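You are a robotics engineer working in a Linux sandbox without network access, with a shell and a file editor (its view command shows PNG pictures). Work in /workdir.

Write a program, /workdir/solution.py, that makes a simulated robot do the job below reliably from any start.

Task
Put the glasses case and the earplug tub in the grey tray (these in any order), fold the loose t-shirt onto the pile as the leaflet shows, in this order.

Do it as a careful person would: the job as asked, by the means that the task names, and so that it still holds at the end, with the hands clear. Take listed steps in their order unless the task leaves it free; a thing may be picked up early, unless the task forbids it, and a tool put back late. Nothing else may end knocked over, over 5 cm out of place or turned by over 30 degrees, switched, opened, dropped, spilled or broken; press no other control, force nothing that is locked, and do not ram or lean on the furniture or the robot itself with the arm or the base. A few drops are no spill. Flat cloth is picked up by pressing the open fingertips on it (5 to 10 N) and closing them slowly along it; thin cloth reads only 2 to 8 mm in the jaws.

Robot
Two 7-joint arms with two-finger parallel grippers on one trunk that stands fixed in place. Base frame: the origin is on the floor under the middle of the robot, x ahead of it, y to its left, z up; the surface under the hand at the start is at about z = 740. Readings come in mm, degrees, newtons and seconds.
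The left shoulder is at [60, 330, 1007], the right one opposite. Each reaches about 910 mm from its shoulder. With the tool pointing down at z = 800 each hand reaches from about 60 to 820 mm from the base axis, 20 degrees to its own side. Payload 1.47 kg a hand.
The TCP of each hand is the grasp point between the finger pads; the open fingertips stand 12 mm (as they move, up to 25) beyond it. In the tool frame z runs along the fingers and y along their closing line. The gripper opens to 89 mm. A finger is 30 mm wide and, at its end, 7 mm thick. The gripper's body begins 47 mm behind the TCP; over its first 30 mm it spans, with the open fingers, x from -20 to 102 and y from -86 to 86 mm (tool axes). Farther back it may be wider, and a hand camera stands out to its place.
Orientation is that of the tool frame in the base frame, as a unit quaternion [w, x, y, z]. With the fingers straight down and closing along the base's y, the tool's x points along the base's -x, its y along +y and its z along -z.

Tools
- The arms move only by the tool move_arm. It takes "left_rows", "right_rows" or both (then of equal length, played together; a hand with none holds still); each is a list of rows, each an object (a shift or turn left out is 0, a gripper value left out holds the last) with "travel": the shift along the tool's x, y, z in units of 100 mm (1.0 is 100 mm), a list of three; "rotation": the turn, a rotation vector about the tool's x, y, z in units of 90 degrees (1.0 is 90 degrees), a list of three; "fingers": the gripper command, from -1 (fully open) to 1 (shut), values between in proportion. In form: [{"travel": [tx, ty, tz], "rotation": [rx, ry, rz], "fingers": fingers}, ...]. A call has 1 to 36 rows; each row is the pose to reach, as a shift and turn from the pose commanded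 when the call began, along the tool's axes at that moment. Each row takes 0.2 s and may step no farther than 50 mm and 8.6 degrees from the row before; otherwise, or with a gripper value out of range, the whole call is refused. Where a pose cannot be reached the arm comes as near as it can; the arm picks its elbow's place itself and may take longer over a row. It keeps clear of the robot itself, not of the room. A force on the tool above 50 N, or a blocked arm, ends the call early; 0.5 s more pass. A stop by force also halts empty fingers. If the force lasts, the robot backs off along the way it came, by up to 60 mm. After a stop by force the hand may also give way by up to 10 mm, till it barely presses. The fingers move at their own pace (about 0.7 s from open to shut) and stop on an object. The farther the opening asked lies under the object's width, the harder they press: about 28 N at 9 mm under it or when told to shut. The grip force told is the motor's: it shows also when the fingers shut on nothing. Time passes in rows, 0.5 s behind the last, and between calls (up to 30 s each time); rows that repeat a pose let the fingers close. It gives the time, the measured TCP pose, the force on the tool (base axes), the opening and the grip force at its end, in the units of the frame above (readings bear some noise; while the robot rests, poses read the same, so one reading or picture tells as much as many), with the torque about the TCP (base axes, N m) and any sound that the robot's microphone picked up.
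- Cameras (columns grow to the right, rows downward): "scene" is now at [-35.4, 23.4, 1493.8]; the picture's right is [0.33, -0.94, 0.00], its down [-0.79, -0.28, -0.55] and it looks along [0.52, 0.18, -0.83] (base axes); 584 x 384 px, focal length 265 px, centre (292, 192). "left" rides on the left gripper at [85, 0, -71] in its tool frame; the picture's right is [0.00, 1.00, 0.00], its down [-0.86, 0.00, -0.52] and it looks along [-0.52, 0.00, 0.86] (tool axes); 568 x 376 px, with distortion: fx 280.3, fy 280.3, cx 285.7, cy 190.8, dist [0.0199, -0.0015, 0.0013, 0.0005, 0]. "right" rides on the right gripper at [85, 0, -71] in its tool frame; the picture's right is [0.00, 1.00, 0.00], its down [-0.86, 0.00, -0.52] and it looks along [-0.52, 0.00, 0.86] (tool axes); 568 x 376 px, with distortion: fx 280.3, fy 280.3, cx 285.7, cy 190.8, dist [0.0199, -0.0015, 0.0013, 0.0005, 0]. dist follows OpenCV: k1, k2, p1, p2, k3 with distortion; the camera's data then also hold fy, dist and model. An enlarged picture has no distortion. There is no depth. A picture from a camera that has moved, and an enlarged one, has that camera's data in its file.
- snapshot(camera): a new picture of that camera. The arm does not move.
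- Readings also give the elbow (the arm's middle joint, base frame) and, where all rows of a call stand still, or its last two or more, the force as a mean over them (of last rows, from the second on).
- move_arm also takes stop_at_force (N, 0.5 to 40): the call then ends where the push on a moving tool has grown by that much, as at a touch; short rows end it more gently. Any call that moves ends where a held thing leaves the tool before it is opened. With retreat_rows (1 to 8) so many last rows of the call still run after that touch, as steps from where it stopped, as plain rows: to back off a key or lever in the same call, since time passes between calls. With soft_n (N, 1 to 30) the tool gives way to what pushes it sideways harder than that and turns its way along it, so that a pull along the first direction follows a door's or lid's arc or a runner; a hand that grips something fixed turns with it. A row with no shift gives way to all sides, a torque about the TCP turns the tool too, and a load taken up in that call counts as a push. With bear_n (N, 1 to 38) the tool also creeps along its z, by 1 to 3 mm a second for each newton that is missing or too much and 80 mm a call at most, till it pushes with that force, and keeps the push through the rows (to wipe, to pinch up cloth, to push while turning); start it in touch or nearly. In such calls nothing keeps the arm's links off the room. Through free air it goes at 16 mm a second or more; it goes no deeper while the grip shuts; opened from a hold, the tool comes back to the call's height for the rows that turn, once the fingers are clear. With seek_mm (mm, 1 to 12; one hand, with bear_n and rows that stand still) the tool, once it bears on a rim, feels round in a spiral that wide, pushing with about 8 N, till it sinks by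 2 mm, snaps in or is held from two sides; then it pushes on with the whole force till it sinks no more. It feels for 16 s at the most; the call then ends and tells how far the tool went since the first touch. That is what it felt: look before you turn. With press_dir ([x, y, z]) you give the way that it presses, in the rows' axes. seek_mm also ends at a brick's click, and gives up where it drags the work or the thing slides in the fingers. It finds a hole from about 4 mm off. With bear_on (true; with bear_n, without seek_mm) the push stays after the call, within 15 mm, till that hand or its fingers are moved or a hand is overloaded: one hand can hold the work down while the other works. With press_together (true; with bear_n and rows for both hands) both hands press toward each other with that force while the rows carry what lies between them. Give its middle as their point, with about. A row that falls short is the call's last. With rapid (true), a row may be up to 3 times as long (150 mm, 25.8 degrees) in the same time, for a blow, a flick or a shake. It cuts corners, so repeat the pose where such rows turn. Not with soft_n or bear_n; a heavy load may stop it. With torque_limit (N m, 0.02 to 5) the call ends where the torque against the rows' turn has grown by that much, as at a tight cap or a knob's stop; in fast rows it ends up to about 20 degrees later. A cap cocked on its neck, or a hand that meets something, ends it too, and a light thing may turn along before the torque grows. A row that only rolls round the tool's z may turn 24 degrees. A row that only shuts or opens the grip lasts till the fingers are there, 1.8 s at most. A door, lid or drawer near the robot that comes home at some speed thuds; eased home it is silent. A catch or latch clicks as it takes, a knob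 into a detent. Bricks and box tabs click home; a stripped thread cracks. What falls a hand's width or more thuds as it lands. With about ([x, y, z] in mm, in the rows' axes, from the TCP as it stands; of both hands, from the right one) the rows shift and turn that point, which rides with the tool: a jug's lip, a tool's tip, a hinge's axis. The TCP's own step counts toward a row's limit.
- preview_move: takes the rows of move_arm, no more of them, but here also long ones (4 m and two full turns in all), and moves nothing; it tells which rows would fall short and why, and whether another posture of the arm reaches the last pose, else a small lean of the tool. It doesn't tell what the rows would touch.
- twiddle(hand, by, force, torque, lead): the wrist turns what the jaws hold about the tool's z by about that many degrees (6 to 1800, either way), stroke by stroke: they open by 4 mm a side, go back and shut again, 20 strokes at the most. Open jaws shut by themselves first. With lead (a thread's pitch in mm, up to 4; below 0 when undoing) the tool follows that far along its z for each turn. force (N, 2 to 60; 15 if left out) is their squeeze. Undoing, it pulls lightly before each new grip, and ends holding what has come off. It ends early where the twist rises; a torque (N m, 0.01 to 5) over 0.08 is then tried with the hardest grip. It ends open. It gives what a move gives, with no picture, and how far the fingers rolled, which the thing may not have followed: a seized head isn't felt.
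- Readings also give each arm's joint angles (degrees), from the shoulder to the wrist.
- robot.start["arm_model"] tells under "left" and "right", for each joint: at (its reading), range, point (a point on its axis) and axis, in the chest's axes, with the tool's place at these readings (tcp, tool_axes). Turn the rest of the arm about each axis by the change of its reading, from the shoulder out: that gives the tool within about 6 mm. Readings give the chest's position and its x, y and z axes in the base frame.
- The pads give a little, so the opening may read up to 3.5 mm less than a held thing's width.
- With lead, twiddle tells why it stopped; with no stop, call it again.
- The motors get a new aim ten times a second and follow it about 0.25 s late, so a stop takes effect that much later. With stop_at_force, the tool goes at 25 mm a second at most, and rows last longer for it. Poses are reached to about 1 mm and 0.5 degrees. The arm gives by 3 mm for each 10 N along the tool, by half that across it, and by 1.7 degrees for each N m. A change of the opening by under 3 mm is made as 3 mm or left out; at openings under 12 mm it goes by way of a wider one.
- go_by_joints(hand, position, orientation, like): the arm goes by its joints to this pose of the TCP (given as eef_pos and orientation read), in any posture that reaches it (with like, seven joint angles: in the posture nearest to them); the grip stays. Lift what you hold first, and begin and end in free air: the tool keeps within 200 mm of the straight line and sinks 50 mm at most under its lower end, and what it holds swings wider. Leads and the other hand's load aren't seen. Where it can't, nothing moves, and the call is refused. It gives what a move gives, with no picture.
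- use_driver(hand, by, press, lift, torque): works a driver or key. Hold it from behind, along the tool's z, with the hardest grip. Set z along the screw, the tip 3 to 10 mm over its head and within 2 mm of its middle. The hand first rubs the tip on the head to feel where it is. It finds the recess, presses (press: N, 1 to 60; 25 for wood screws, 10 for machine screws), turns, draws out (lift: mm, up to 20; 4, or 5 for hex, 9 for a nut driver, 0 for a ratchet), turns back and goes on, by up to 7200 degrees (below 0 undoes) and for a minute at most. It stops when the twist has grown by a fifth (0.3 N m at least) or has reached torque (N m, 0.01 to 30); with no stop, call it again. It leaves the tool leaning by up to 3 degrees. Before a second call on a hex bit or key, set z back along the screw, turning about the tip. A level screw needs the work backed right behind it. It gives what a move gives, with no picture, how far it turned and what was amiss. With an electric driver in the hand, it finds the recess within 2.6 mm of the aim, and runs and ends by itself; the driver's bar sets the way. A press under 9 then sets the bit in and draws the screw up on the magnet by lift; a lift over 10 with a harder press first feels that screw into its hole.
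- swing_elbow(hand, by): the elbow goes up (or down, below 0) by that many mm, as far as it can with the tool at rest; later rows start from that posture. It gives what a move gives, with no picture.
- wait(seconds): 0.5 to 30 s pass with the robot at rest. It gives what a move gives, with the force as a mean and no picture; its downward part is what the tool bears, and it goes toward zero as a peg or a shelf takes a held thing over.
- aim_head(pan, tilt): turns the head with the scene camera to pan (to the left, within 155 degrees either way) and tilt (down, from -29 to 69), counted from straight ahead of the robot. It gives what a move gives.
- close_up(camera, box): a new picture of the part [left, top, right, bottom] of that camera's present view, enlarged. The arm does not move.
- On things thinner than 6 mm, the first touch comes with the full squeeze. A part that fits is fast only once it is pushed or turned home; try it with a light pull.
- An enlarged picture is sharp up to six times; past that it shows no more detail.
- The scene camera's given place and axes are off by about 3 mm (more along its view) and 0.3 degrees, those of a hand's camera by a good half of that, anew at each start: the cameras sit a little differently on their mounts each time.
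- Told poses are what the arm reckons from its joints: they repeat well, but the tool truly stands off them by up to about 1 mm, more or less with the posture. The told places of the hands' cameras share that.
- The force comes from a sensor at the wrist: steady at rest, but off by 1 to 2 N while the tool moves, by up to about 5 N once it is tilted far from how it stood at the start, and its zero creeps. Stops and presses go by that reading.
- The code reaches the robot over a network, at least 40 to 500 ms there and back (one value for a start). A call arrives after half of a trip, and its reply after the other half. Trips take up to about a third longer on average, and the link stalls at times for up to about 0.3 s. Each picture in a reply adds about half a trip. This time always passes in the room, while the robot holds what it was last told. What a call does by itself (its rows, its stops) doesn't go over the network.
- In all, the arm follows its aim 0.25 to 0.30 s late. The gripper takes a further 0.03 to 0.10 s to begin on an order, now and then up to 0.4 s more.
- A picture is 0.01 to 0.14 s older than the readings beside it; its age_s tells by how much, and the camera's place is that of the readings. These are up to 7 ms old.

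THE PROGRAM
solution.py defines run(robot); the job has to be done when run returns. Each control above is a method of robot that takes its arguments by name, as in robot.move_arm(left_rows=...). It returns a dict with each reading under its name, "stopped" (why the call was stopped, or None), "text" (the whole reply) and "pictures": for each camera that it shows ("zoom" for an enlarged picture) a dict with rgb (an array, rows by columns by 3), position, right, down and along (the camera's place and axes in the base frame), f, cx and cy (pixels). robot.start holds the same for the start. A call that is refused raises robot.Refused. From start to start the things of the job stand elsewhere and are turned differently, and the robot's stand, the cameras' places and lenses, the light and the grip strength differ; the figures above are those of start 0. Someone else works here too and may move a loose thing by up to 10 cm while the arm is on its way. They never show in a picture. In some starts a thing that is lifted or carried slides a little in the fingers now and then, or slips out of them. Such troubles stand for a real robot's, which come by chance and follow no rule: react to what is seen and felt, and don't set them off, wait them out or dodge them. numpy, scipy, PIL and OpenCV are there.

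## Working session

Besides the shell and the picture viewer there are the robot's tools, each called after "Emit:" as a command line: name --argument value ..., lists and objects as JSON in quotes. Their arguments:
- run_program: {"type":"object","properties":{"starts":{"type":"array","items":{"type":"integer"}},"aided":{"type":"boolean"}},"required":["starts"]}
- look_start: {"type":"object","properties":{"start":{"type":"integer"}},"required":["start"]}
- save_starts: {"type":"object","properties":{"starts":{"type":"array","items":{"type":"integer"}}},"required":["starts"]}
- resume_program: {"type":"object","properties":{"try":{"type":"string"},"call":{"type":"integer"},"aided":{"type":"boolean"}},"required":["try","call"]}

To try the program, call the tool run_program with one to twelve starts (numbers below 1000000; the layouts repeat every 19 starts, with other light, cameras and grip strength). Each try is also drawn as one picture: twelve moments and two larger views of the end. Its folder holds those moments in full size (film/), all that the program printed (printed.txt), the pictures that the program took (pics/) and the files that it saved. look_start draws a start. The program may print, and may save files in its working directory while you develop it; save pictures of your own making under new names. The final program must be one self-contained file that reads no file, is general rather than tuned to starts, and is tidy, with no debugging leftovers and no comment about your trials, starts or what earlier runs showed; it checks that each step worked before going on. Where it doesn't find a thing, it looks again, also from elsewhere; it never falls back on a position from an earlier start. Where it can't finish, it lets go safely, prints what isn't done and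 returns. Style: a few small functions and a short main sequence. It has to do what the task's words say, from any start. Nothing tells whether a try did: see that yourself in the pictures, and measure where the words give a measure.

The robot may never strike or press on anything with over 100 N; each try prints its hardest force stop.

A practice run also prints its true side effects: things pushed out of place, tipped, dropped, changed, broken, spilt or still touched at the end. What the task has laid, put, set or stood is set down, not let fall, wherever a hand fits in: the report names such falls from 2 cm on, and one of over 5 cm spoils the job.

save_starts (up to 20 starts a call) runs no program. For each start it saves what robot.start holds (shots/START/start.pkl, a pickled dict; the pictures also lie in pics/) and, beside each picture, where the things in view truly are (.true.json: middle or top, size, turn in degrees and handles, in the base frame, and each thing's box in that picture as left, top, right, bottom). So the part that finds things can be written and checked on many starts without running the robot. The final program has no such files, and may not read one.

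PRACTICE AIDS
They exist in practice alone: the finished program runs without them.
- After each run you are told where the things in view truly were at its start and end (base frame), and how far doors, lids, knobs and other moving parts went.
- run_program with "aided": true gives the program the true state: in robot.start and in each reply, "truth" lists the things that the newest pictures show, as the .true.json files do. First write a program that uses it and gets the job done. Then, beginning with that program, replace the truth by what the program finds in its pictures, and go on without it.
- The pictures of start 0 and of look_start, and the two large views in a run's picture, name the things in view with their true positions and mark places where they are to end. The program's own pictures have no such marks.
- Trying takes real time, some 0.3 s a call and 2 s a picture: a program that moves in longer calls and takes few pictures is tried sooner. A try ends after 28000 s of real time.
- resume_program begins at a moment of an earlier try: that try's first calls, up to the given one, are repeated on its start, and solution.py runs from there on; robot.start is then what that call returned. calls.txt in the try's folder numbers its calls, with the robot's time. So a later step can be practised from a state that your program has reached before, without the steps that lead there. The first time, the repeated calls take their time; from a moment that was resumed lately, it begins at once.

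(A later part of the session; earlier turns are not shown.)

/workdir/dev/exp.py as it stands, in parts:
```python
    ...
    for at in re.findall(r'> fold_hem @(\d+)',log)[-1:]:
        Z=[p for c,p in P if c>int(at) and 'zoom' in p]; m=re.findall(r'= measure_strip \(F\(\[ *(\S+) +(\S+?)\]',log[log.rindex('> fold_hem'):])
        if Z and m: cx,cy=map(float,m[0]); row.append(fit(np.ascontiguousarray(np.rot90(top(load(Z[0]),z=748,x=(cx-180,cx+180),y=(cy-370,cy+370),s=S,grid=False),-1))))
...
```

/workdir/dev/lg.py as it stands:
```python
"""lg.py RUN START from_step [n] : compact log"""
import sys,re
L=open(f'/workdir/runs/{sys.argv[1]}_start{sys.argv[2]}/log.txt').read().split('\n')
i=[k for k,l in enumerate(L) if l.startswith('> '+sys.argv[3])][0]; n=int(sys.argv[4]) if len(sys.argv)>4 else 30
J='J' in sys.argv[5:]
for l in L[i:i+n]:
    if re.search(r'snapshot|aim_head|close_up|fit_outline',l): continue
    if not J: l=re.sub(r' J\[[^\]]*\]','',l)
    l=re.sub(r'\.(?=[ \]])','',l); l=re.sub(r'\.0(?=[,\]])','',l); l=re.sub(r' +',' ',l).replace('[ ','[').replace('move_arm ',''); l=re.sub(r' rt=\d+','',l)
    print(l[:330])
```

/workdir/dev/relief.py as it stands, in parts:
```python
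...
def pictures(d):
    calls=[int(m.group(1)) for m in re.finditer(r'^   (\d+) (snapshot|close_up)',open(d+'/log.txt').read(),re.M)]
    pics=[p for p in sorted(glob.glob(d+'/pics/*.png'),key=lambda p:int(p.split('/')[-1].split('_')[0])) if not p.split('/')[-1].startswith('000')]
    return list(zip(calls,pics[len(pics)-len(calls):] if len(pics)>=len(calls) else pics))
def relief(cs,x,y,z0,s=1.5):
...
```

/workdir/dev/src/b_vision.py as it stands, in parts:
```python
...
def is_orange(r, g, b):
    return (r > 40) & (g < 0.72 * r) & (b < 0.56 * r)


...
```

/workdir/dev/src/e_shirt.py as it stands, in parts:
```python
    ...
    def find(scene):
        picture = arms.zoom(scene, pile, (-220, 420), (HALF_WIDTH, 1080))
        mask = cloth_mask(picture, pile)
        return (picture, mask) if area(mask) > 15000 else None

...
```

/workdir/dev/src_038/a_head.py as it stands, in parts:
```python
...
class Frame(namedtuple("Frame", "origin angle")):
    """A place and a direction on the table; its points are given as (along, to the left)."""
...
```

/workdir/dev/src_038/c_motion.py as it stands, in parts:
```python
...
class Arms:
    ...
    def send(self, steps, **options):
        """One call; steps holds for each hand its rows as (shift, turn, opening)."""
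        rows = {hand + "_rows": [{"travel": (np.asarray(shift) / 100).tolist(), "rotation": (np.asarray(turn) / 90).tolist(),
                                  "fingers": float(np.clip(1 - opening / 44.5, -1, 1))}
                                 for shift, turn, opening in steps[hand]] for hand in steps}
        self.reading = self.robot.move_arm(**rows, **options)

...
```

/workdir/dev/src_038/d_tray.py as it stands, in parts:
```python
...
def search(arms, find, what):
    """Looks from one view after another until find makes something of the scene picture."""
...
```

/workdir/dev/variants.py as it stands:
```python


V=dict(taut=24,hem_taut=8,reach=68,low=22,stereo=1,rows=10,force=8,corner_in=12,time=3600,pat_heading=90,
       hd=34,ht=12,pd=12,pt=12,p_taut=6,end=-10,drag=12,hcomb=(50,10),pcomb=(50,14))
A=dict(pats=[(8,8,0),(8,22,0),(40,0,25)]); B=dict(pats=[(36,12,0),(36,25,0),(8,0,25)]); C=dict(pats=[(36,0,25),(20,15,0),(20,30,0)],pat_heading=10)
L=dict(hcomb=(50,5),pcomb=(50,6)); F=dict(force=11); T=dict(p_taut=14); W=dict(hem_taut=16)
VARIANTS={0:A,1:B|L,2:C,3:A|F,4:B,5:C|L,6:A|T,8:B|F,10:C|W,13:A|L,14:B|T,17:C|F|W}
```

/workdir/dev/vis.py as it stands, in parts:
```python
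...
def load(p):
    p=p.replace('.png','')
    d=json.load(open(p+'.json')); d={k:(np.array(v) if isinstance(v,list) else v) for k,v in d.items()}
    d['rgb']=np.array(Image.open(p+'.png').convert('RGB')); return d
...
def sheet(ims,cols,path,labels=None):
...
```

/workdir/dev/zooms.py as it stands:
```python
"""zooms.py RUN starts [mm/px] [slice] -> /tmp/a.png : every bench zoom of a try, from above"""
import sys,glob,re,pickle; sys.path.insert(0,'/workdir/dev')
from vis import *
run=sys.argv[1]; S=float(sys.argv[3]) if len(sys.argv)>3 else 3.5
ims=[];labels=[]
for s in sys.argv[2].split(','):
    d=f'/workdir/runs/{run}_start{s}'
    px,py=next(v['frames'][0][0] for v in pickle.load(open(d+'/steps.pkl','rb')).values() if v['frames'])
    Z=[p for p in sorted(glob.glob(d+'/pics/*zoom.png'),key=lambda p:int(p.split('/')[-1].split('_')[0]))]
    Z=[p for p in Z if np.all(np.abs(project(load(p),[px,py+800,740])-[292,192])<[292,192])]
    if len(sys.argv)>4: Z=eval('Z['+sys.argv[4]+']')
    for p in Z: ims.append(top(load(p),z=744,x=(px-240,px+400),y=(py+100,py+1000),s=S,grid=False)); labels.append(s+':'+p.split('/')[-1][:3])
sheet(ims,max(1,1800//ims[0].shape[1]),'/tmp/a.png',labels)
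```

```bash
cd /workdir; cat > dev/pats.py <<'EOF'
import sys,re,glob
for d in sorted(glob.glob(f'/workdir/runs/{sys.argv[1]}_start*'),key=lambda d:int(d.split('start')[-1])):
    L=open(d+'/log.txt').read().split('\n'); top=None; o=d.split('start')[-1]+': '
    for l in L:
        if m:=re.search(r"top_z': (\d+)",l): top=int(m.group(1))-779
        if l.startswith('  measures'):
            M=eval(l[10:])
            if M: o+=f"[top{top} lv{M['level']:.0f} p99 {M['peak'][1]:.0f}"+(f" e{M['ends'][0]:.0f}/{M['ends'][1]:.0f} s{M['sides'][0]:.0f}/{M['sides'][1]:.0f} ink{M['ink'][1]:.0f},{M['ink'][2]:.0f}" if first else '')+"] "; first=False
        if l.startswith('> smooth_down'): first=True; o+='\n    '
        if l.startswith('  pats'): o+=re.search(r'\(.*?\)',l).group(0).replace(' ','')+f"x{l.count('[')-1} "
    print(o)
EOF
python3 dev/pats.py 039
cat > dev/scans.py <<'EOF'
"""scans.py RUN starts slice [cols] -> /tmp/a.png"""
import sys,re,time,glob,pickle; sys.path.insert(0,'/workdir/dev')
import numpy as np, cv2
from vis import load, sheet
from relief import pictures
src=''.join(open(f).read() for f in sorted(glob.glob('/workdir/dev/src/[a-y]_*.py')))+open('/workdir/dev/variants.py').read()
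G={'_log':lambda *a:None}; exec(src,G); globals().update({k:v for k,v in G.items() if k not in('load','sheet','pictures','__name__')})
ims=[];L=[]
for s in sys.argv[2].split(','):
    d=f'/workdir/runs/{sys.argv[1]}_start{s}'; log=open(d+'/log.txt').read(); P=pictures(d)
    o,a=next(v['frames'][0] for v in pickle.load(open(d+'/steps.pkl','rb')).values() if v['frames']); pile=Frame(np.array(o),a)
    ms=list(re.finditer(r'stereo pile (\d+)',log))
    for k in eval(sys.argv[3]):
        if k>=len(ms): continue
        at=int(ms[k].group(1)); h,rgb=relief([load(p) for c,p in P if c>at][:4],pile)
        col=cv2.applyColorMap(np.clip(h*255/60,0,255).astype(np.uint8),cv2.COLORMAP_TURBO)[...,::-1]*is_orange(*rgb)[...,None]
        a,b=(np.ascontiguousarray(i[::-1,::-1][10:-10,12:-12]) for i in (np.moveaxis(rgb,0,-1).clip(0,255).astype(np.uint8),col))
        cv2.rectangle(a,(88-71,110-90),(88+71,110+90),(0,0,255),1)
        ims.append(np.hstack([a,b])); L.append(f'{s}.{k}')
sheet(ims,int(sys.argv[4]) if len(sys.argv)>4 else 4,'/tmp/a.png',L)
EOF
python3 dev/scans.py 039 0,1,2,3,4,5,6,8,10,13,14,17 '[0,3]' 4
```

```text
0: 
    [top44 lv24 p99 14 e-170/160 s-144/134 ink-18,4] (8,8,0)x4 [top38 lv22 p99 10] (8,22,0)x3 [top33 lv22 p99 8] (40,0,25)x0 [top33 lv22 p99 8] 
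1: 
    [top54 lv24 p99 16 e-166/176 s-140/136 ink-6,20] (36,12,0)x4 [top34 lv24 p99 12] (36,25,0)x4 [top33 lv24 p99 10] (8,0,25)x2 [top34 lv22 p99 12] 
2: 
    [top50 lv26 p99 10 e-168/172 s-156/134 ink-22,6] (36,0,25)x2 [top44 lv26 p99 10] (20,15,0)x4 [top44 lv24 p99 12] (20,30,0)x4 [top36 lv22 p99 8] 
3: 
    [top38 lv24 p99 14 e-176/154 s-138/132 ink-24,22] (8,8,0)x4 [top33 lv24 p99 8] (8,22,0)x0 [top33 lv24 p99 6] (40,0,25)x0 [top33 lv24 p99 8] 
4: 
    [top41 lv22 p99 12 e-174/160 s-154/134 ink-22,4] (36,12,0)x4 [top39 lv22 p99 12] (36,25,0)x1 [top39 lv22 p99 10] (8,0,25)x2 [top37 lv20 p99 10] 
5: 
    [top40 lv26 p99 12 e-172/160 s-152/138 ink-20,13] (36,0,25)x4 [top36 lv24 p99 10] (20,15,0)x2 [top36 lv26 p99 8] (20,30,0)x2 [top33 lv24 p99 8] 
6: 
    [top38 lv22 p99 14 e-166/168 s-140/138 ink-8,8] (8,8,0)x4 [top34 lv24 p99 14] (8,22,0)x4 [top33 lv22 p99 12] (40,0,25)x3 [top33 lv24 p99 8] 
8: 
    [top42 lv24 p99 16 e-168/162 s-148/134 ink-14,5] (36,12,0)x4 [top36 lv22 p99 10] (36,25,0)x2 [top36 lv22 p99 10] (8,0,25)x3 [top40 lv22 p99 8] 
    [top41 lv26 p99 14 e-172/170 s-138/134 ink-10,0] (36,12,0)x4 [top37 lv24 p99 8] (36,25,0)x0 [top37 lv24 p99 8] (8,0,25)x1 [top40 lv24 p99 10] 
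10: 
    [top43 lv28 p99 16 e-174/160 s-170/138 ink-20,8] (36,0,25)x4 [top45 lv26 p99 14] (20,15,0)x4 [top40 lv26 p99 10] (20,30,0)x4 [top35 lv24 p99 8] 
13: 
    [top44 lv24 p99 22 e-164/170 s-166/136 ink-18,4] (8,8,0)x4 [top38 lv24 p99 12] (8,22,0)x4 [top33 lv24 p99 12] (40,0,25)x3 [top32 lv20 p99 14] 
14: 
    [top44 lv26 p99 16 e-180/160 s-138/136 ink-30,14] (36,12,0)x4 [top34 lv24 p99 8] (36,25,0)x2 [top33 lv26 p99 8] (8,0,25)x0 [top33 lv24 p99 8] 
17: 
    [top44 lv30 p99 10 e-172/164 s-136/138 ink-24,10] (36,0,25)x4 [top40 lv30 p99 8] (20,15,0)x0 [top40 lv30 p99 8] (20,30,0)x1 [top39 lv26 p99 10] 
```

View /tmp/a.png

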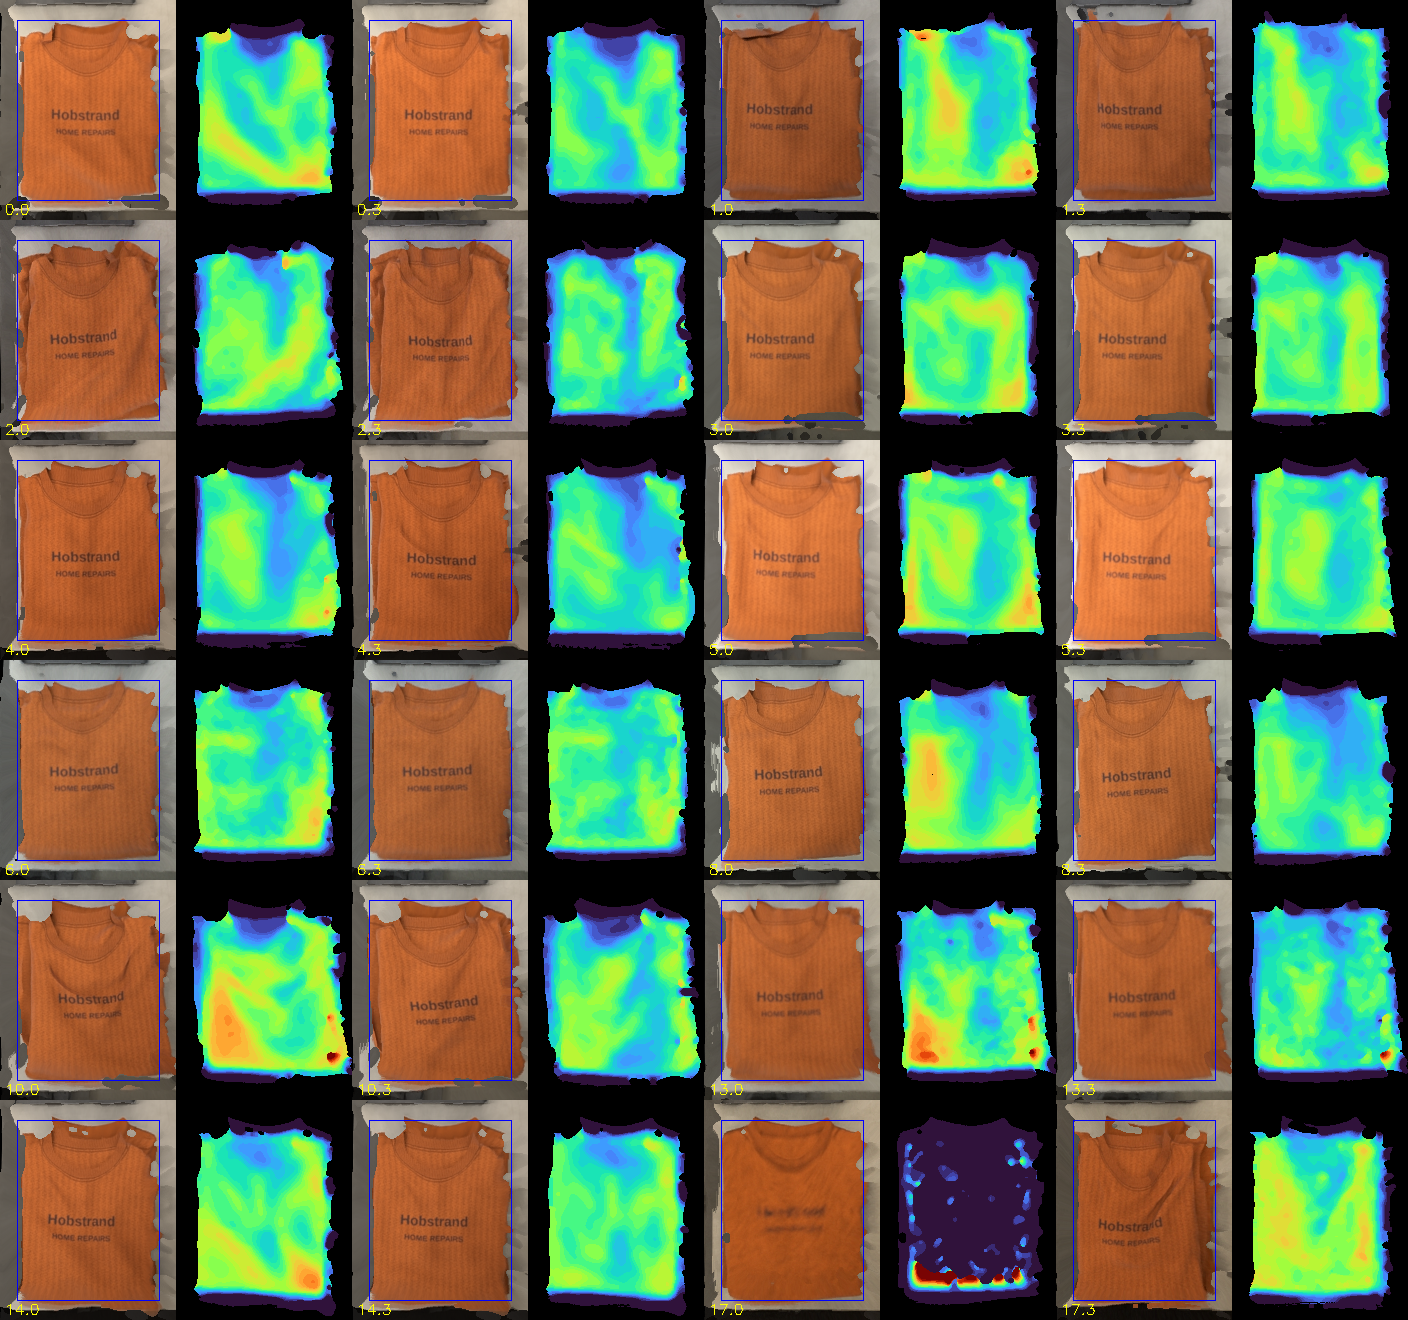

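```bash
cd /workdir; for s in 0 3 4 6 10 13 1; do echo "== $s"; awk '/^Setback forced/{f=1} f' runs/039_start$s/log.txt | grep -v -E "truth|snapshot|aim_head|close_up" | awk '/^Setback (an|a hand)/{print; exit} {print}' | tail -9 | sed -E 's/\.([] ])/\1/g; s/ +/ /g; s/\[ /[/g; s/move_arm //; s/ rt=[0-9]+//' | cut -c1-290; done
```

```text
== 0
 303 n6 t=585.1 |l [342 358 1008] F[0 -0 -0] w4.8 J[0 -38 -4 143 -3 76 -38] 
 304 n35 t=593.1 |l [508 479 1304] F[-0 0 -2] w4.5 J[-12 4 -8 57 1 105 -19] 
 305 n10 t=596.1 |l [514 700 1095] F[-0 0 -1] w4.5 J[-29 25 -15 63 6 92 -42] 
> stretch_out @305 F([449 -112],-0.0)
 307 n16 t=600.4 |r [473 403 819] F[-1 -0 -3] w40.0 J[44 71 33 62 33 -1 -70] 
 309 n6 t=602.4 |r [478 452 818] F[-1 -1 -4] w40.0 J[56 93 34 21 11 10 -53] NOTE right hand out of reach, approached as far as the arm can: row 3 (row 3: the arm is stretched; short by 39.0 mm and 0.0 degrees)
 310 n5 t=604.4 |r [479 451 819] F[-1 -1 -4] w40.0 J[53 91 39 26 3 8 -50] NOTE right hand out of reach, approached as far as the arm can: row 2 (row 2: the arm is stretched; short by 39.0 mm and 0.0 degrees)
 311 n5 t=606.3 |r [480 452 822] F[-1 -0 -4] w40.0 J[54 93 39 23 2 9 -49] NOTE right hand out of reach, approached as far as the arm can: row 2 (row 2: the arm is stretched; short by 40.0 mm and 0.0 degrees)
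Setback an arm stopped short: out of reach
== 3
 294 n35 t=521.7 |l [512 467 1284] F[-0 0 -1] w5.3 J[-11 8 -8 55 1 109 -18] 
 295 n9 t=524.1 |l [515 664 1095] F[-0 -0 0] w5.3 J[-25 19 -14 72 5 89 -39] 
> stretch_out @295 F([453 -260],-0.1)
 297 n15 t=528.7 |r [461 343 824] F[0 0 1] w39.6 J[31 64 49 80 55 -11 -100] 
 299 n6 t=531.6 |r [479 451 819] F[1 -0 1] w42.8 J[58 92 24 20 24 10 -55] NOTE right hand out of reach, approached as far as the arm can: row 4 (row 4: the arm is stretched; short by 13.0 mm and 0.0 degrees)
 300 n3 t=532.4 |r [479 451 819] F[0 -0 1] w42.8 J[58 92 24 20 24 10 -55] NOTE right hand out of reach, approached as far as the arm can: row 1 (row 1: the arm is stretched; short by 12.0 mm and 0.0 degrees)
 301 n3 t=533.2 |r [479 451 819] F[1 0 1] w42.8 J[58 92 24 20 24 10 -55] NOTE right hand out of reach, approached as far as the arm can: row 1 (row 1: the arm is stretched; short by 12.0 mm and 0.0 degrees)
 302 n3 t=534.0 |r [479 451 819] F[0 0 1] w42.8 J[58 92 25 22 23 9 -55] NOTE right hand out of reach, approached as far as the arm can: row 1 (row 1: the arm is stretched; short by 12.0 mm and 0.0 degrees)
Setback an arm stopped short: out of reach
== 4
 297 n6 t=546.4 |l [416 354 1008] F[-0 0 -1] w3.1 J[1 -23 -4 132 -2 71 -38] 
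 298 n35 t=554.0 |l [512 468 1284] F[-1 -0 -1] w2.7 J[-9 7 -10 56 2 108 -18] 
 299 n9 t=556.5 |l [515 664 1094] F[-0 0 -1] w2.7 J[-24 19 -16 72 5 89 -40] 
> stretch_out @299 F([402 -211],-0.2)
 301 n14 t=560.2 |r [515 310 825] F[-1 -0 -1] w40.1 J[25 64 44 85 23 -12 -67] 
 303 n6 t=562.2 |r [543 415 820] F[-0 -1 -1] w43.2 J[50 92 36 23 5 9 -48] NOTE right hand out of reach, approached as far as the arm can: row 4 (row 4: the arm is stretched; short by 21.0 mm and 0.0 degrees)
 304 n4 t=563.7 |r [542 415 821] F[-0 -1 -0] w43.2 J[50 93 36 22 4 9 -48] NOTE right hand out of reach, approached as far as the arm can: row 2 (row 2: the arm is stretched; short by 21.0 mm and 0.0 degrees)
 305 n4 t=565.1 |r [541 415 820] F[-1 -0 -0] w43.2 J[49 92 39 26 -0 8 -46] NOTE right hand out of reach, approached as far as the arm can: row 2 (row 2: the arm is stretched; short by 21.0 mm and 0.0 degrees)
Setback an arm stopped short: out of reach
== 6
 318 n6 t=588.7 |l [376 296 1011] F[-1 0 -0] w4.4 J[5 -31 1 138 0 73 -25] 
 319 n35 t=596.5 |l [520 455 1284] F[-0 -0 -1] w4.0 J[-9 6 -7 57 1 106 -15] 
 320 n9 t=599.1 |l [528 652 1093] F[-1 -0 -0] w4.0 J[-25 20 -14 70 5 90 -38] 
> stretch_out @320 F([499 -237],0.9)
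 322 n15 t=603.8 |r [499 336 822] F[1 -0 0] w39.6 J[30 65 43 80 31 -10 -74] 
 324 n6 t=605.7 |r [514 431 821] F[1 0 0] w42.4 J[54 90 27 25 24 8 -57] NOTE right hand out of reach, approached as far as the arm can: row 4 (row 4: the arm is stretched; short by 36.0 mm and 1.0 degrees)
 325 n4 t=607.0 |r [515 431 820] F[1 -0 0] w42.4 J[55 92 26 22 23 10 -56] NOTE right hand out of reach, approached as far as the arm can: row 2 (row 2: the arm is stretched; short by 35.0 mm and 0.0 degrees)
 326 n4 t=608.3 |r [515 431 820] F[1 -0 0] w42.4 J[54 92 29 22 18 10 -53] NOTE right hand out of reach, approached as far as the arm can: row 2 (row 2: the arm is stretched; short by 35.0 mm and 1.0 degrees)
Setback an arm stopped short: out of reach
== 10
 319 n35 t=603.0 |l [528 449 1284] F[-1 0 -2] w6.5 J[-9 8 -7 56 1 106 -15] 
 320 n9 t=606.4 |l [531 647 1093] F[-0 -0 -1] w6.5 J[-24 20 -14 70 5 90 -37] 
> stretch_out @320 F([502 -264],-0.2)
 322 n14 t=610.2 |r [478 315 827] F[-1 0 0] w39.6 J[34 58 39 74 103 -4 -139] 
 324 n6 t=612.8 |r [500 432 795] F[-1 0 -0] w42.8 J[60 92 7 21 50 12 -64] NOTE right hand out of reach, approached as far as the arm can: row 5 (row 5: the arm is stretched; short by 5.0 mm and 0.0 degrees)
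 325 n2 t=615.0 |r [500 429 780] F[-0 -0 -0] w42.8 J[54 94 33 24 10 8 -50] NOTE right hand out of reach, approached as far as the arm can: row 2 (row 2: the arm is stretched; short by 20.0 mm and 1.0 degrees)
 326 n2 t=616.2 |r [502 431 790] F[-1 -0 -0] w42.8 J[54 94 34 23 6 9 -47] NOTE right hand out of reach, approached as far as the arm can: row 2 (row 2: the arm is stretched; short by 28.0 mm and 2.0 degrees)
 327 n2 t=617.3 |r [501 430 786] F[-1 0 -1] w42.8 J[52 93 36 27 4 7 -47] NOTE right hand out of reach, approached as far as the arm can: row 2 (row 2: the arm is stretched; short by 25.0 mm and 1.0 degrees)
Setback an arm stopped short: out of reach
== 13
 314 n6 t=627.9 |l [417 314 1010] F[0 -0 -2] w7.9 J[3 -23 -0 132 -0 71 -35] 
 315 n35 t=636.5 |l [527 505 1285] F[0 -0 -2] w7.6 J[-12 8 -11 56 2 103 -22] 
 316 n9 t=639.3 |l [530 705 1094] F[0 -0 -1] w7.6 J[-29 30 -16 57 8 94 -43] 
> stretch_out @316 F([501 -108],-0.1)
 318 n16 t=644.0 |r [508 395 815] F[-1 1 -2] w40.0 J[41 77 42 56 35 -4 -82] 
 320 n5 t=645.8 |r [517 429 821] F[-1 2 -0] w42.8 J[55 91 24 23 28 11 -60] NOTE right hand out of reach, approached as far as the arm can: row 1 (row 1: the arm is stretched; short by 10.0 mm and 0.0 degrees)
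 321 n5 t=646.8 |r [516 430 821] F[-1 2 -1] w42.8 J[55 91 25 22 27 11 -59] NOTE right hand out of reach, approached as far as the arm can: row 1 (row 1: the arm is stretched; short by 8.0 mm and 0.0 degrees)
 322 n5 t=647.8 |r [516 430 820] F[-1 2 -1] w42.8 J[55 91 25 22 27 11 -59] NOTE right hand out of reach, approached as far as the arm can: row 1 (row 1: the arm is stretched; short by 8.0 mm and 0.0 degrees)
Setback an arm stopped short: out of reach
== 1
 347 n10 t=677.5 |l [516 664 1095] F[0 -0 -0] w4.2 J[-23 20 -18 72 6 89 -40] 
> stretch_out @347 F([404 -258],0.1)
 349 n11 t=680.7 |r [400 137 895] F[1 0 -1] w39.5 J[36 26 22 96 -11 60 -29] 
 351 n4 t=682.5 |r [412 154 774] F[0 0 0] w42.6 J[38 40 19 96 -16 46 -26] 
 352 n7 t=684.6 |r [414 155 767] F[1 -0 8] w42.9 J[38 41 18 96 -17 45 -26] 
 353 n3 t=691.5 |r [415 156 769] F[2 0 9] w8.4 J[38 41 18 96 -17 45 -26] 
 354 n3 t=692.9 |r [409 153 877] F[1 0 -0] w6.8 J[37 31 22 92 -13 60 -28] 
 355 n33 t=697.5 |l [722 750 1177] F[0 1 -0] w4.2 J[-30 34 -4 57 3 42 -124] |r [725 38 1178] F[1 2 -1] w0.0 J[19 33 18 56 -13 52 -56] stopped in row 17 (right hand): the held thing left the tool; the commanded pose is now the measured one NOTE stopped in row 17 (right hand): the held thing
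Setback a hand holds no cloth
```

```bash
cd /workdir; python3 dev/zooms.py 039 2,5,14,8,17 4.0 '4:'
```

```text
(no output)
```

View /tmp/a.png

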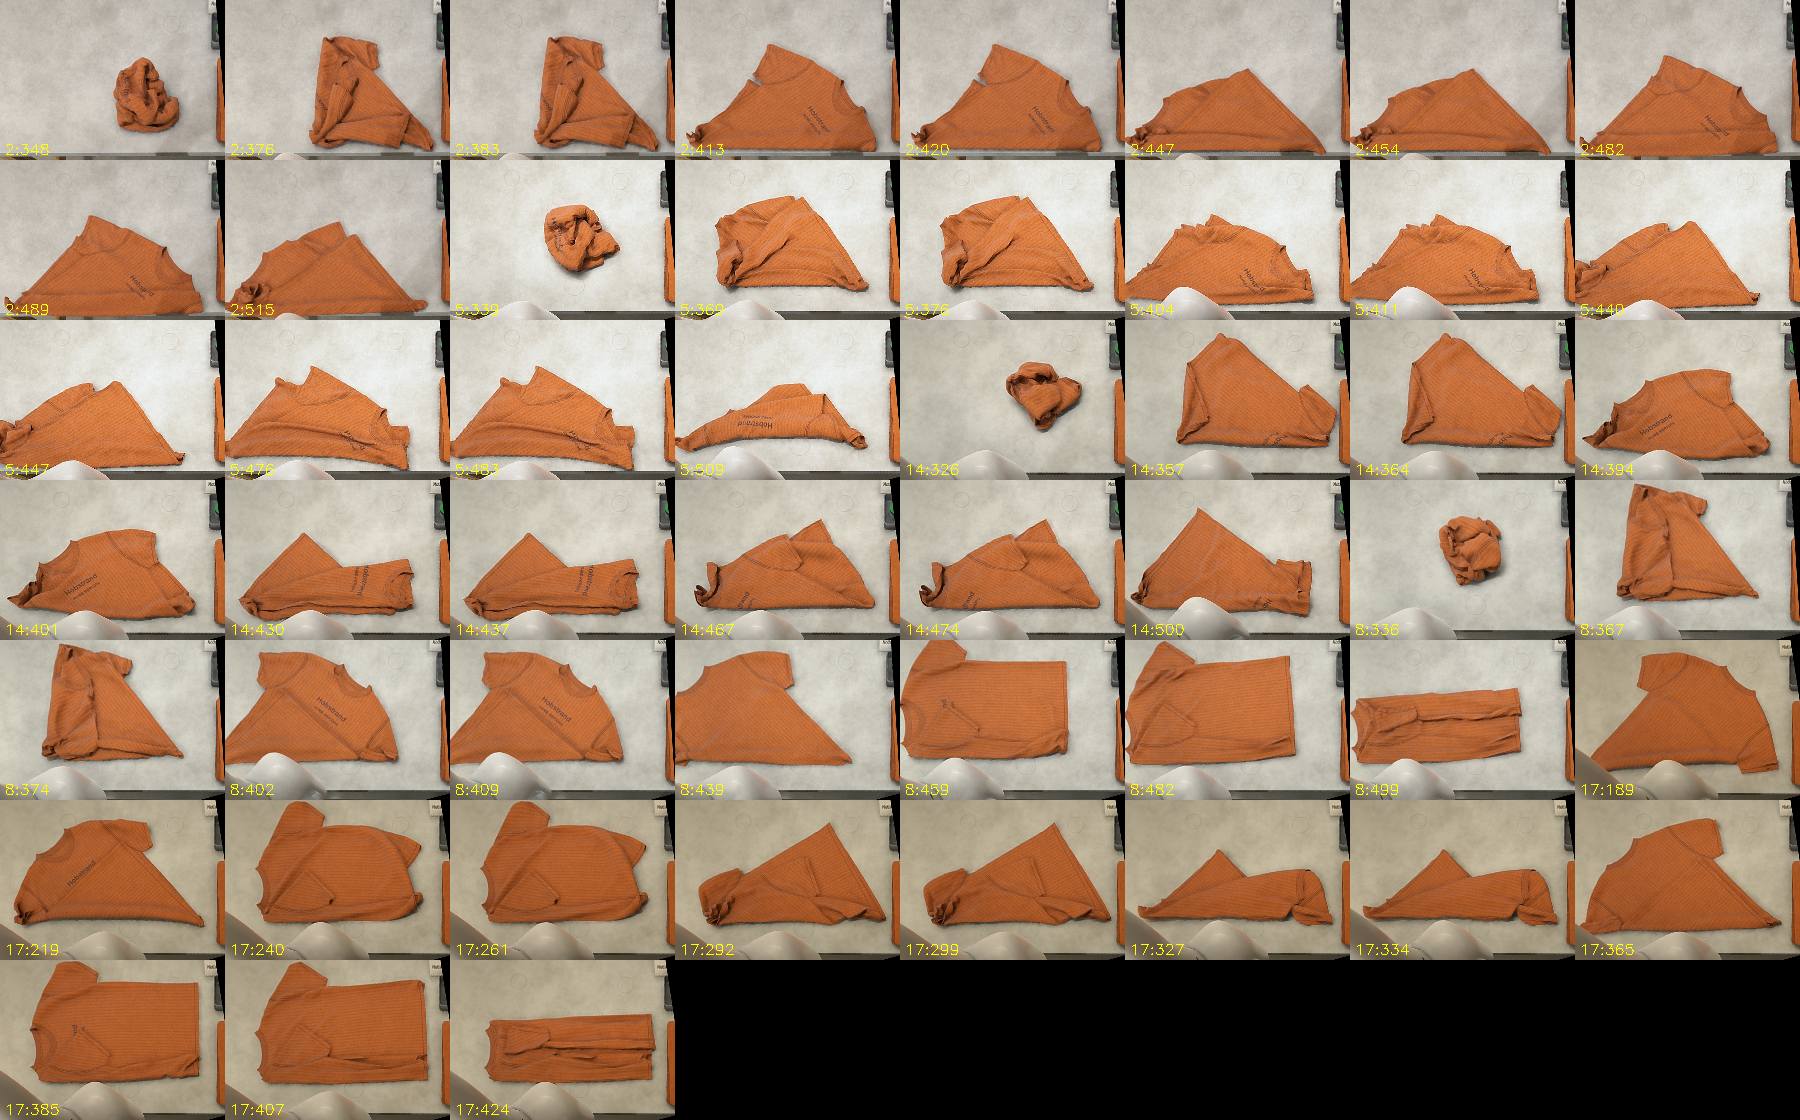

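```bash
cd /workdir; python3 dev/zooms.py 037 0 3.0; cp /tmp/a.png /tmp/a1.png;  python3 dev/zooms.py 039 17,0,1,2,3,4,5,6,8,10,13,14 3.6 '0:2'; python3 - <<'EOF'
from PIL import Image
a,b=Image.open('/tmp/a1.png'),Image.open('/tmp/a.png'); c=Image.new('RGB',(max(a.width,b.width),a.height+b.height)); c.paste(a,(0,0)); c.paste(b,(0,a.height)); c.save('/tmp/a.png')
EOF
python3 dev/lg.py 039 17 trail 40 | cut -c1-220 | grep -v truth | tail -22
```

```text
 94 n17 t=164.4 |l [304 601 894] F[0 0 0] w88.8 
 96 n4 t=166.9 |l [328 586 774] F[0 0 0] w42.4 
 97 n7 t=168.9 |l [328 587 767] F[-1 0 7] w42.8 
 98 n3 t=175.6 |l [328 587 768] F[-1 -1 9] w6.0 
 99 n6 t=177.4 |l [326 585 1009] F[0 -0 -0] w5.2 
 100 n36 t=185.5 |l [504 393 1382] F[0 -0 -1] w3.2 
 101 n14 t=189.0 |l [516 711 1095] F[0 -0 0] w3.2 
> stretch_out @101 F([400 -102],-0.1)
 103 n11 t=192.8 |r [560 185 888] F[0 0 0] w66.0 
 105 n4 t=195.3 |r [567 249 770] F[0 0 0] w42.0 
 106 n7 t=197.3 |r [568 252 767] F[-1 -4 7] w42.4 
 107 n3 t=204.6 |r [567 254 768] F[-3 -1 8] w6.4 
 108 n3 t=205.9 |r [568 247 876] F[0 0 0] w2.4 
 109 n33 t=213.3 |l [333 750 800] F[0 -0 0] w3.2 |r [334 90 799] F[0 1 0] w2.4 
 110 n1 t=214.5 |l [333 750 799] F[0 0 0] w40.0 |r [334 90 799] F[0 0 0] w39.6 
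 111 n3 t=215.8 |l [325 768 834] F[0 0 -0] w40.0 |r [315 91 834] F[0 1 0] w39.6 
 112 n2 t=217.0 |l [325 768 915] F[0 0 0] w40.0 |r [316 92 915] F[0 0 0] w39.6 
 113 n1 t=217.8 |l [325 768 913] F[0 0 0] w40.0 |r [316 92 913] F[0 0 0] w39.6 
 114 n14 t=221.3 |l [451 400 1054] F[0 0 0] w40.0 |r [449 -250 1055] F[0 0 0] w39.6 
 115 go_by_joints n0 t=222.3 |r [450 -250 1054] F[0 0 0] w39.6 
 116 go_by_joints n0 t=223.8 |l [450 400 1054] F[0 0 0] w40.0 
 117 n8 t=226.8 |l [281 700 1082] F[-0 -0 0] w40.0 |r [290 -450 1124] F[0 0 0] w39.6 
```

View /tmp/a.png

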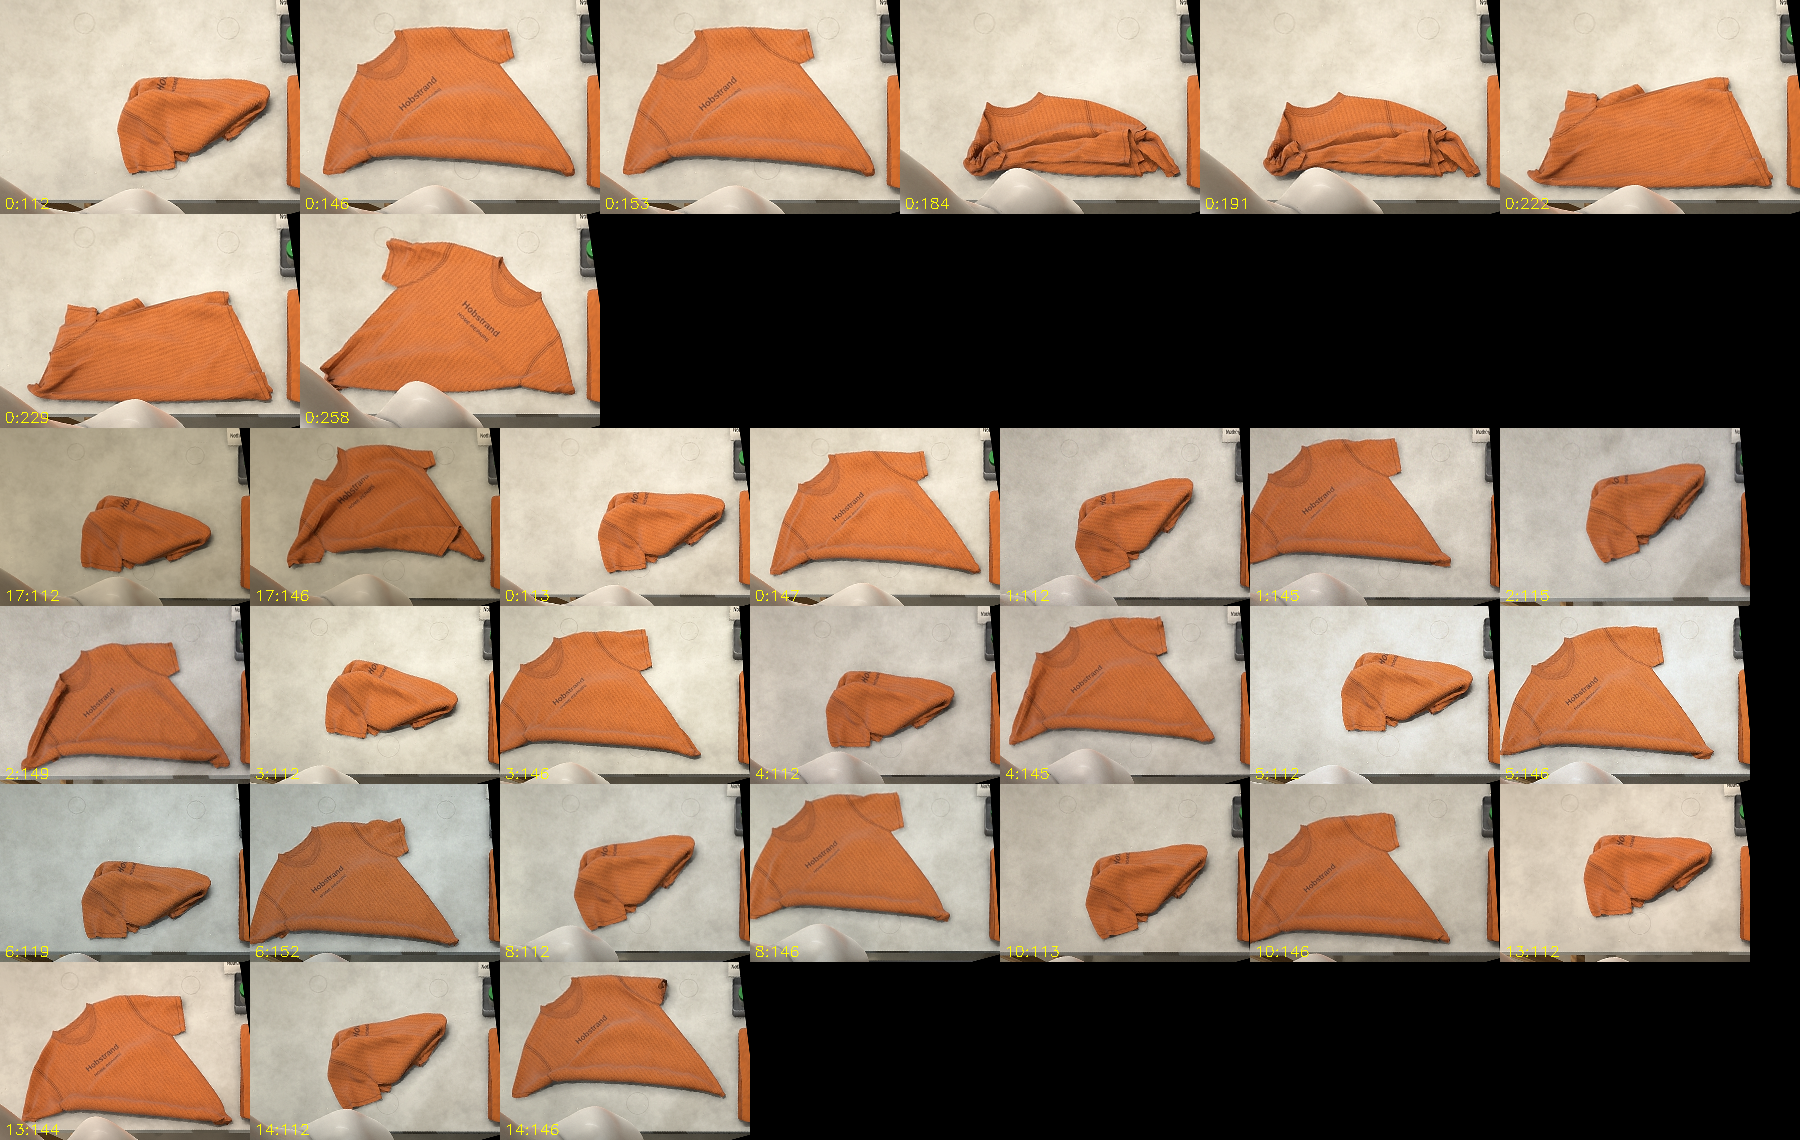

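```bash
cd /workdir; cat > dev/hemoff.py <<'EOF'
import sys,re,glob,pickle,numpy as np
for d in sorted(sum([glob.glob(f'/workdir/runs/{r}_start*') for r in sys.argv[1].split(',')],[]),key=lambda d:(d.split('_')[0],int(d.split('start')[-1]))):
    L=open(d+'/log.txt').read(); o,a=next(v['frames'][0] for v in pickle.load(open(d+'/steps.pkl','rb')).values() if v['frames'])
    V=eval(re.search(r'^start \d+ (.*)',L,re.M).group(1))
    for m in re.finditer(r'> lay_on_pile @\d+ F.*?\) F\(\[ *(\S+) +(\S+)\],(\S+)\)',L):
        c=np.array([float(m.group(1)),float(m.group(2))]); an=np.radians(float(m.group(3))); u=np.array([np.cos(an),np.sin(an)])
        rest=L[m.end():]; out=d.split('/')[-1]+f" reach{V.get('reach')} pd{V.get('pd')} {V.get('hcomb')} {V.get('pcomb')}"
        k=rest.find('  first'); 
        if k<0: continue
        t=re.findall(r'truth (.*)',rest[:k])
        if t: t=eval(t[0]); out+=' packet: neck %d hem %d %d'%tuple((np.array(p[:2])-c)@u for p in (t['neck'],*t['own_corners'][:2]))
        t=re.findall(r'truth (.*)',rest[k:]); k2=rest.find('stereo pile'); t=re.findall(r'truth (.*)',rest[k2:])
        if t: t=eval(t[0]); out+=' | pile: neck %d hem %d %d'%tuple(p[0]-o[0] for p in (t['neck'],*t['own_corners'][:2]))
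        out+=' jaws '+' / '.join(re.findall(r'(?:first|lifted) (\S+ \S+)',rest[:k2]))+' span %.0f'%float(re.findall(r'hanging \S+ (\S+)',rest)[0]) if 'hanging' in rest else ''
        print(out)
EOF
python3 dev/hemoff.py 038,039; python3 dev/exp.py 039_start10,039_start13,039_start2,039_start4,039_start0,039_start6 1.9 >/dev/null; sed -i "s/\[-1:\]:/[:1]:/; s/log\[log.rindex('> fold_hem'):\]/log/" dev/exp.py; python3 dev/exp.py 039_start10,039_start13,039_start2,039_start4,039_start5,039_start6 1.9 | cut -c1-150
```

```text
038_start0 reach66 pd12 (30, 8) (30, 8) packet: neck 1 hem 30 64 | pile: neck 155 hem 151 122 jaws 9.0 9.6 / 8.3 9.0 span 226
038_start1 reach66 pd12 (50, 5) (50, 5) packet: neck 14 hem 48 52 | pile: neck 148 hem 136 124 jaws 11.8 7.6 / 10.3 6.5 span 214
038_start2 reach66 pd12 (12, 15) (12, 15) packet: neck 14 hem 38 24 | pile: neck 102 hem 149 160 jaws 9.3 8.7 / 8.4 8.1 span 200
038_start3 reach66 pd12 (50, 14) (50, 14) packet: neck 15 hem 45 25 | pile: neck 147 hem 128 146 jaws 12.1 8.3 / 10.0 6.8 span 208
038_start4 reach74 pd8 (30, 8) (30, 8) packet: neck 19 hem 53 41 | pile: neck 142 hem 130 144 jaws 10.9 8.5 / 9.5 8.2 span 214
038_start6 reach66 pd12 (50, 14) (50, 14) packet: neck 9 hem 41 32 | pile: neck 157 hem 154 160 jaws 9.2 8.0 / 8.8 7.2 span 216
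038_start13 reach66 pd12 (50, 5) (50, 5) packet: neck 2 hem 55 50 | pile: neck 149 hem 151 160 jaws 6.1 9.7 / 4.7 8.3 / 7.2 9.7 / 6.5 9.7 span 172
038_start17 reach66 pd12 (12, 15) (12, 15) packet: neck 29 hem 106 41 | pile: neck 133 hem 70 125 jaws 7.6 6.4 / 7.6 6.0 span 193
039_start0 reach68 pd12 (50, 10) (50, 14) | pile: neck 149 hem 148 106 jaws 10.2 6.4 / 9.6 6.1 span 214
039_start1 reach68 pd12 (50, 5) (50, 6) | pile: neck 151 hem 138 160 jaws 12.9 8.7 / 10.6 8.0 span 206
039_start2 reach68 pd12 (50, 10) (50, 14) | pile: neck 154 hem 150 178 jaws 12.0 8.7 / 10.8 8.4 span 192
039_start3 reach68 pd12 (50, 10) (50, 14) | pile: neck 140 hem 142 106 jaws 12.8 7.1 / 10.9 6.8 span 216
039_start4 reach68 pd12 (50, 10) (50, 14) | pile: neck 150 hem 133 127 jaws 9.9 8.8 / 8.8 7.5 span 218
039_start5 reach68 pd12 (50, 5) (50, 6) | pile: neck 145 hem 135 143 jaws 10.0 6.8 / 8.8 6.4 span 216
039_start6 reach68 pd12 (50, 10) (50, 14) | pile: neck 160 hem 156 146 jaws 8.4 10.4 / 8.0 9.6 span 228
039_start8 reach68 pd12 (50, 10) (50, 14) | pile: neck 156 hem 140 143 jaws 10.6 9.5 / 9.1 8.4 span 216
039_start8 reach68 pd12 (50, 10) (50, 14) | pile: neck 152 hem 138 141 jaws 12.5 9.1 / 9.9 8.4 span 214
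039_start10 reach68 pd12 (50, 10) (50, 14) | pile: neck 148 hem 143 125 jaws 8.8 9.5 / 6.8 8.8 span 218
039_start13 reach68 pd12 (50, 5) (50, 6) | pile: neck 156 hem 144 152 jaws 8.6 7.6 / 7.6 7.6 span 216
039_start14 reach68 pd12 (50, 10) (50, 14) | pile: neck 138 hem 149 144 jaws 11.5 8.3 / 10.9 6.7 span 218
039_start17 reach68 pd12 (50, 10) (50, 14) | pile: neck 147 hem 127 147 jaws 12.0 8.4 / 10.4 7.6 span 202
039_start10 jaws ['8.8 9.5', '6.8 8.8'] hang [('218', '6.8', '8.8')] | size ['678 298'] | top_z: 1046, corners: 505, 418, 742, 430, 369, 744, 551, 487
039_start13 jaws ['8.6 7.6', '7.6 7.6'] hang [('216', '7.6', '7.6')] | size ['695 292'] | top_z: 1052, corners: 598, 511, 742, 455, 466, 762, 491, 376
039_start2 jaws ['12.0 8.7', '10.8 8.4'] hang [('192', '10.8', '8.4')] | size ['692 275'] | top_z: 798, corners: 383, -16, 743, 651, 267, 754, 411, 72
039_start4 jaws ['9.9 8.8', '8.8 7.5'] hang [('218', '8.8', '7.5')] | size ['679 276'] | top_z: 828, corners: 425, 82, 744, 467, 166, 755, 509, 72, 74
039_start5 jaws ['10.0 6.8', '8.8 6.4'] hang [('216', '8.8', '6.4')] | size ['687 276'] | top_z: 783, corners: 351, 18, 742, 547, 302, 741, 360, 761, 
039_start6 jaws ['8.4 10.4', '8.0 9.6'] hang [('228', '8.0', '9.6')] | size ['682 273'] | top_z: 849, corners: 511, 126, 742, 447, 187, 777, 494, 270,
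```

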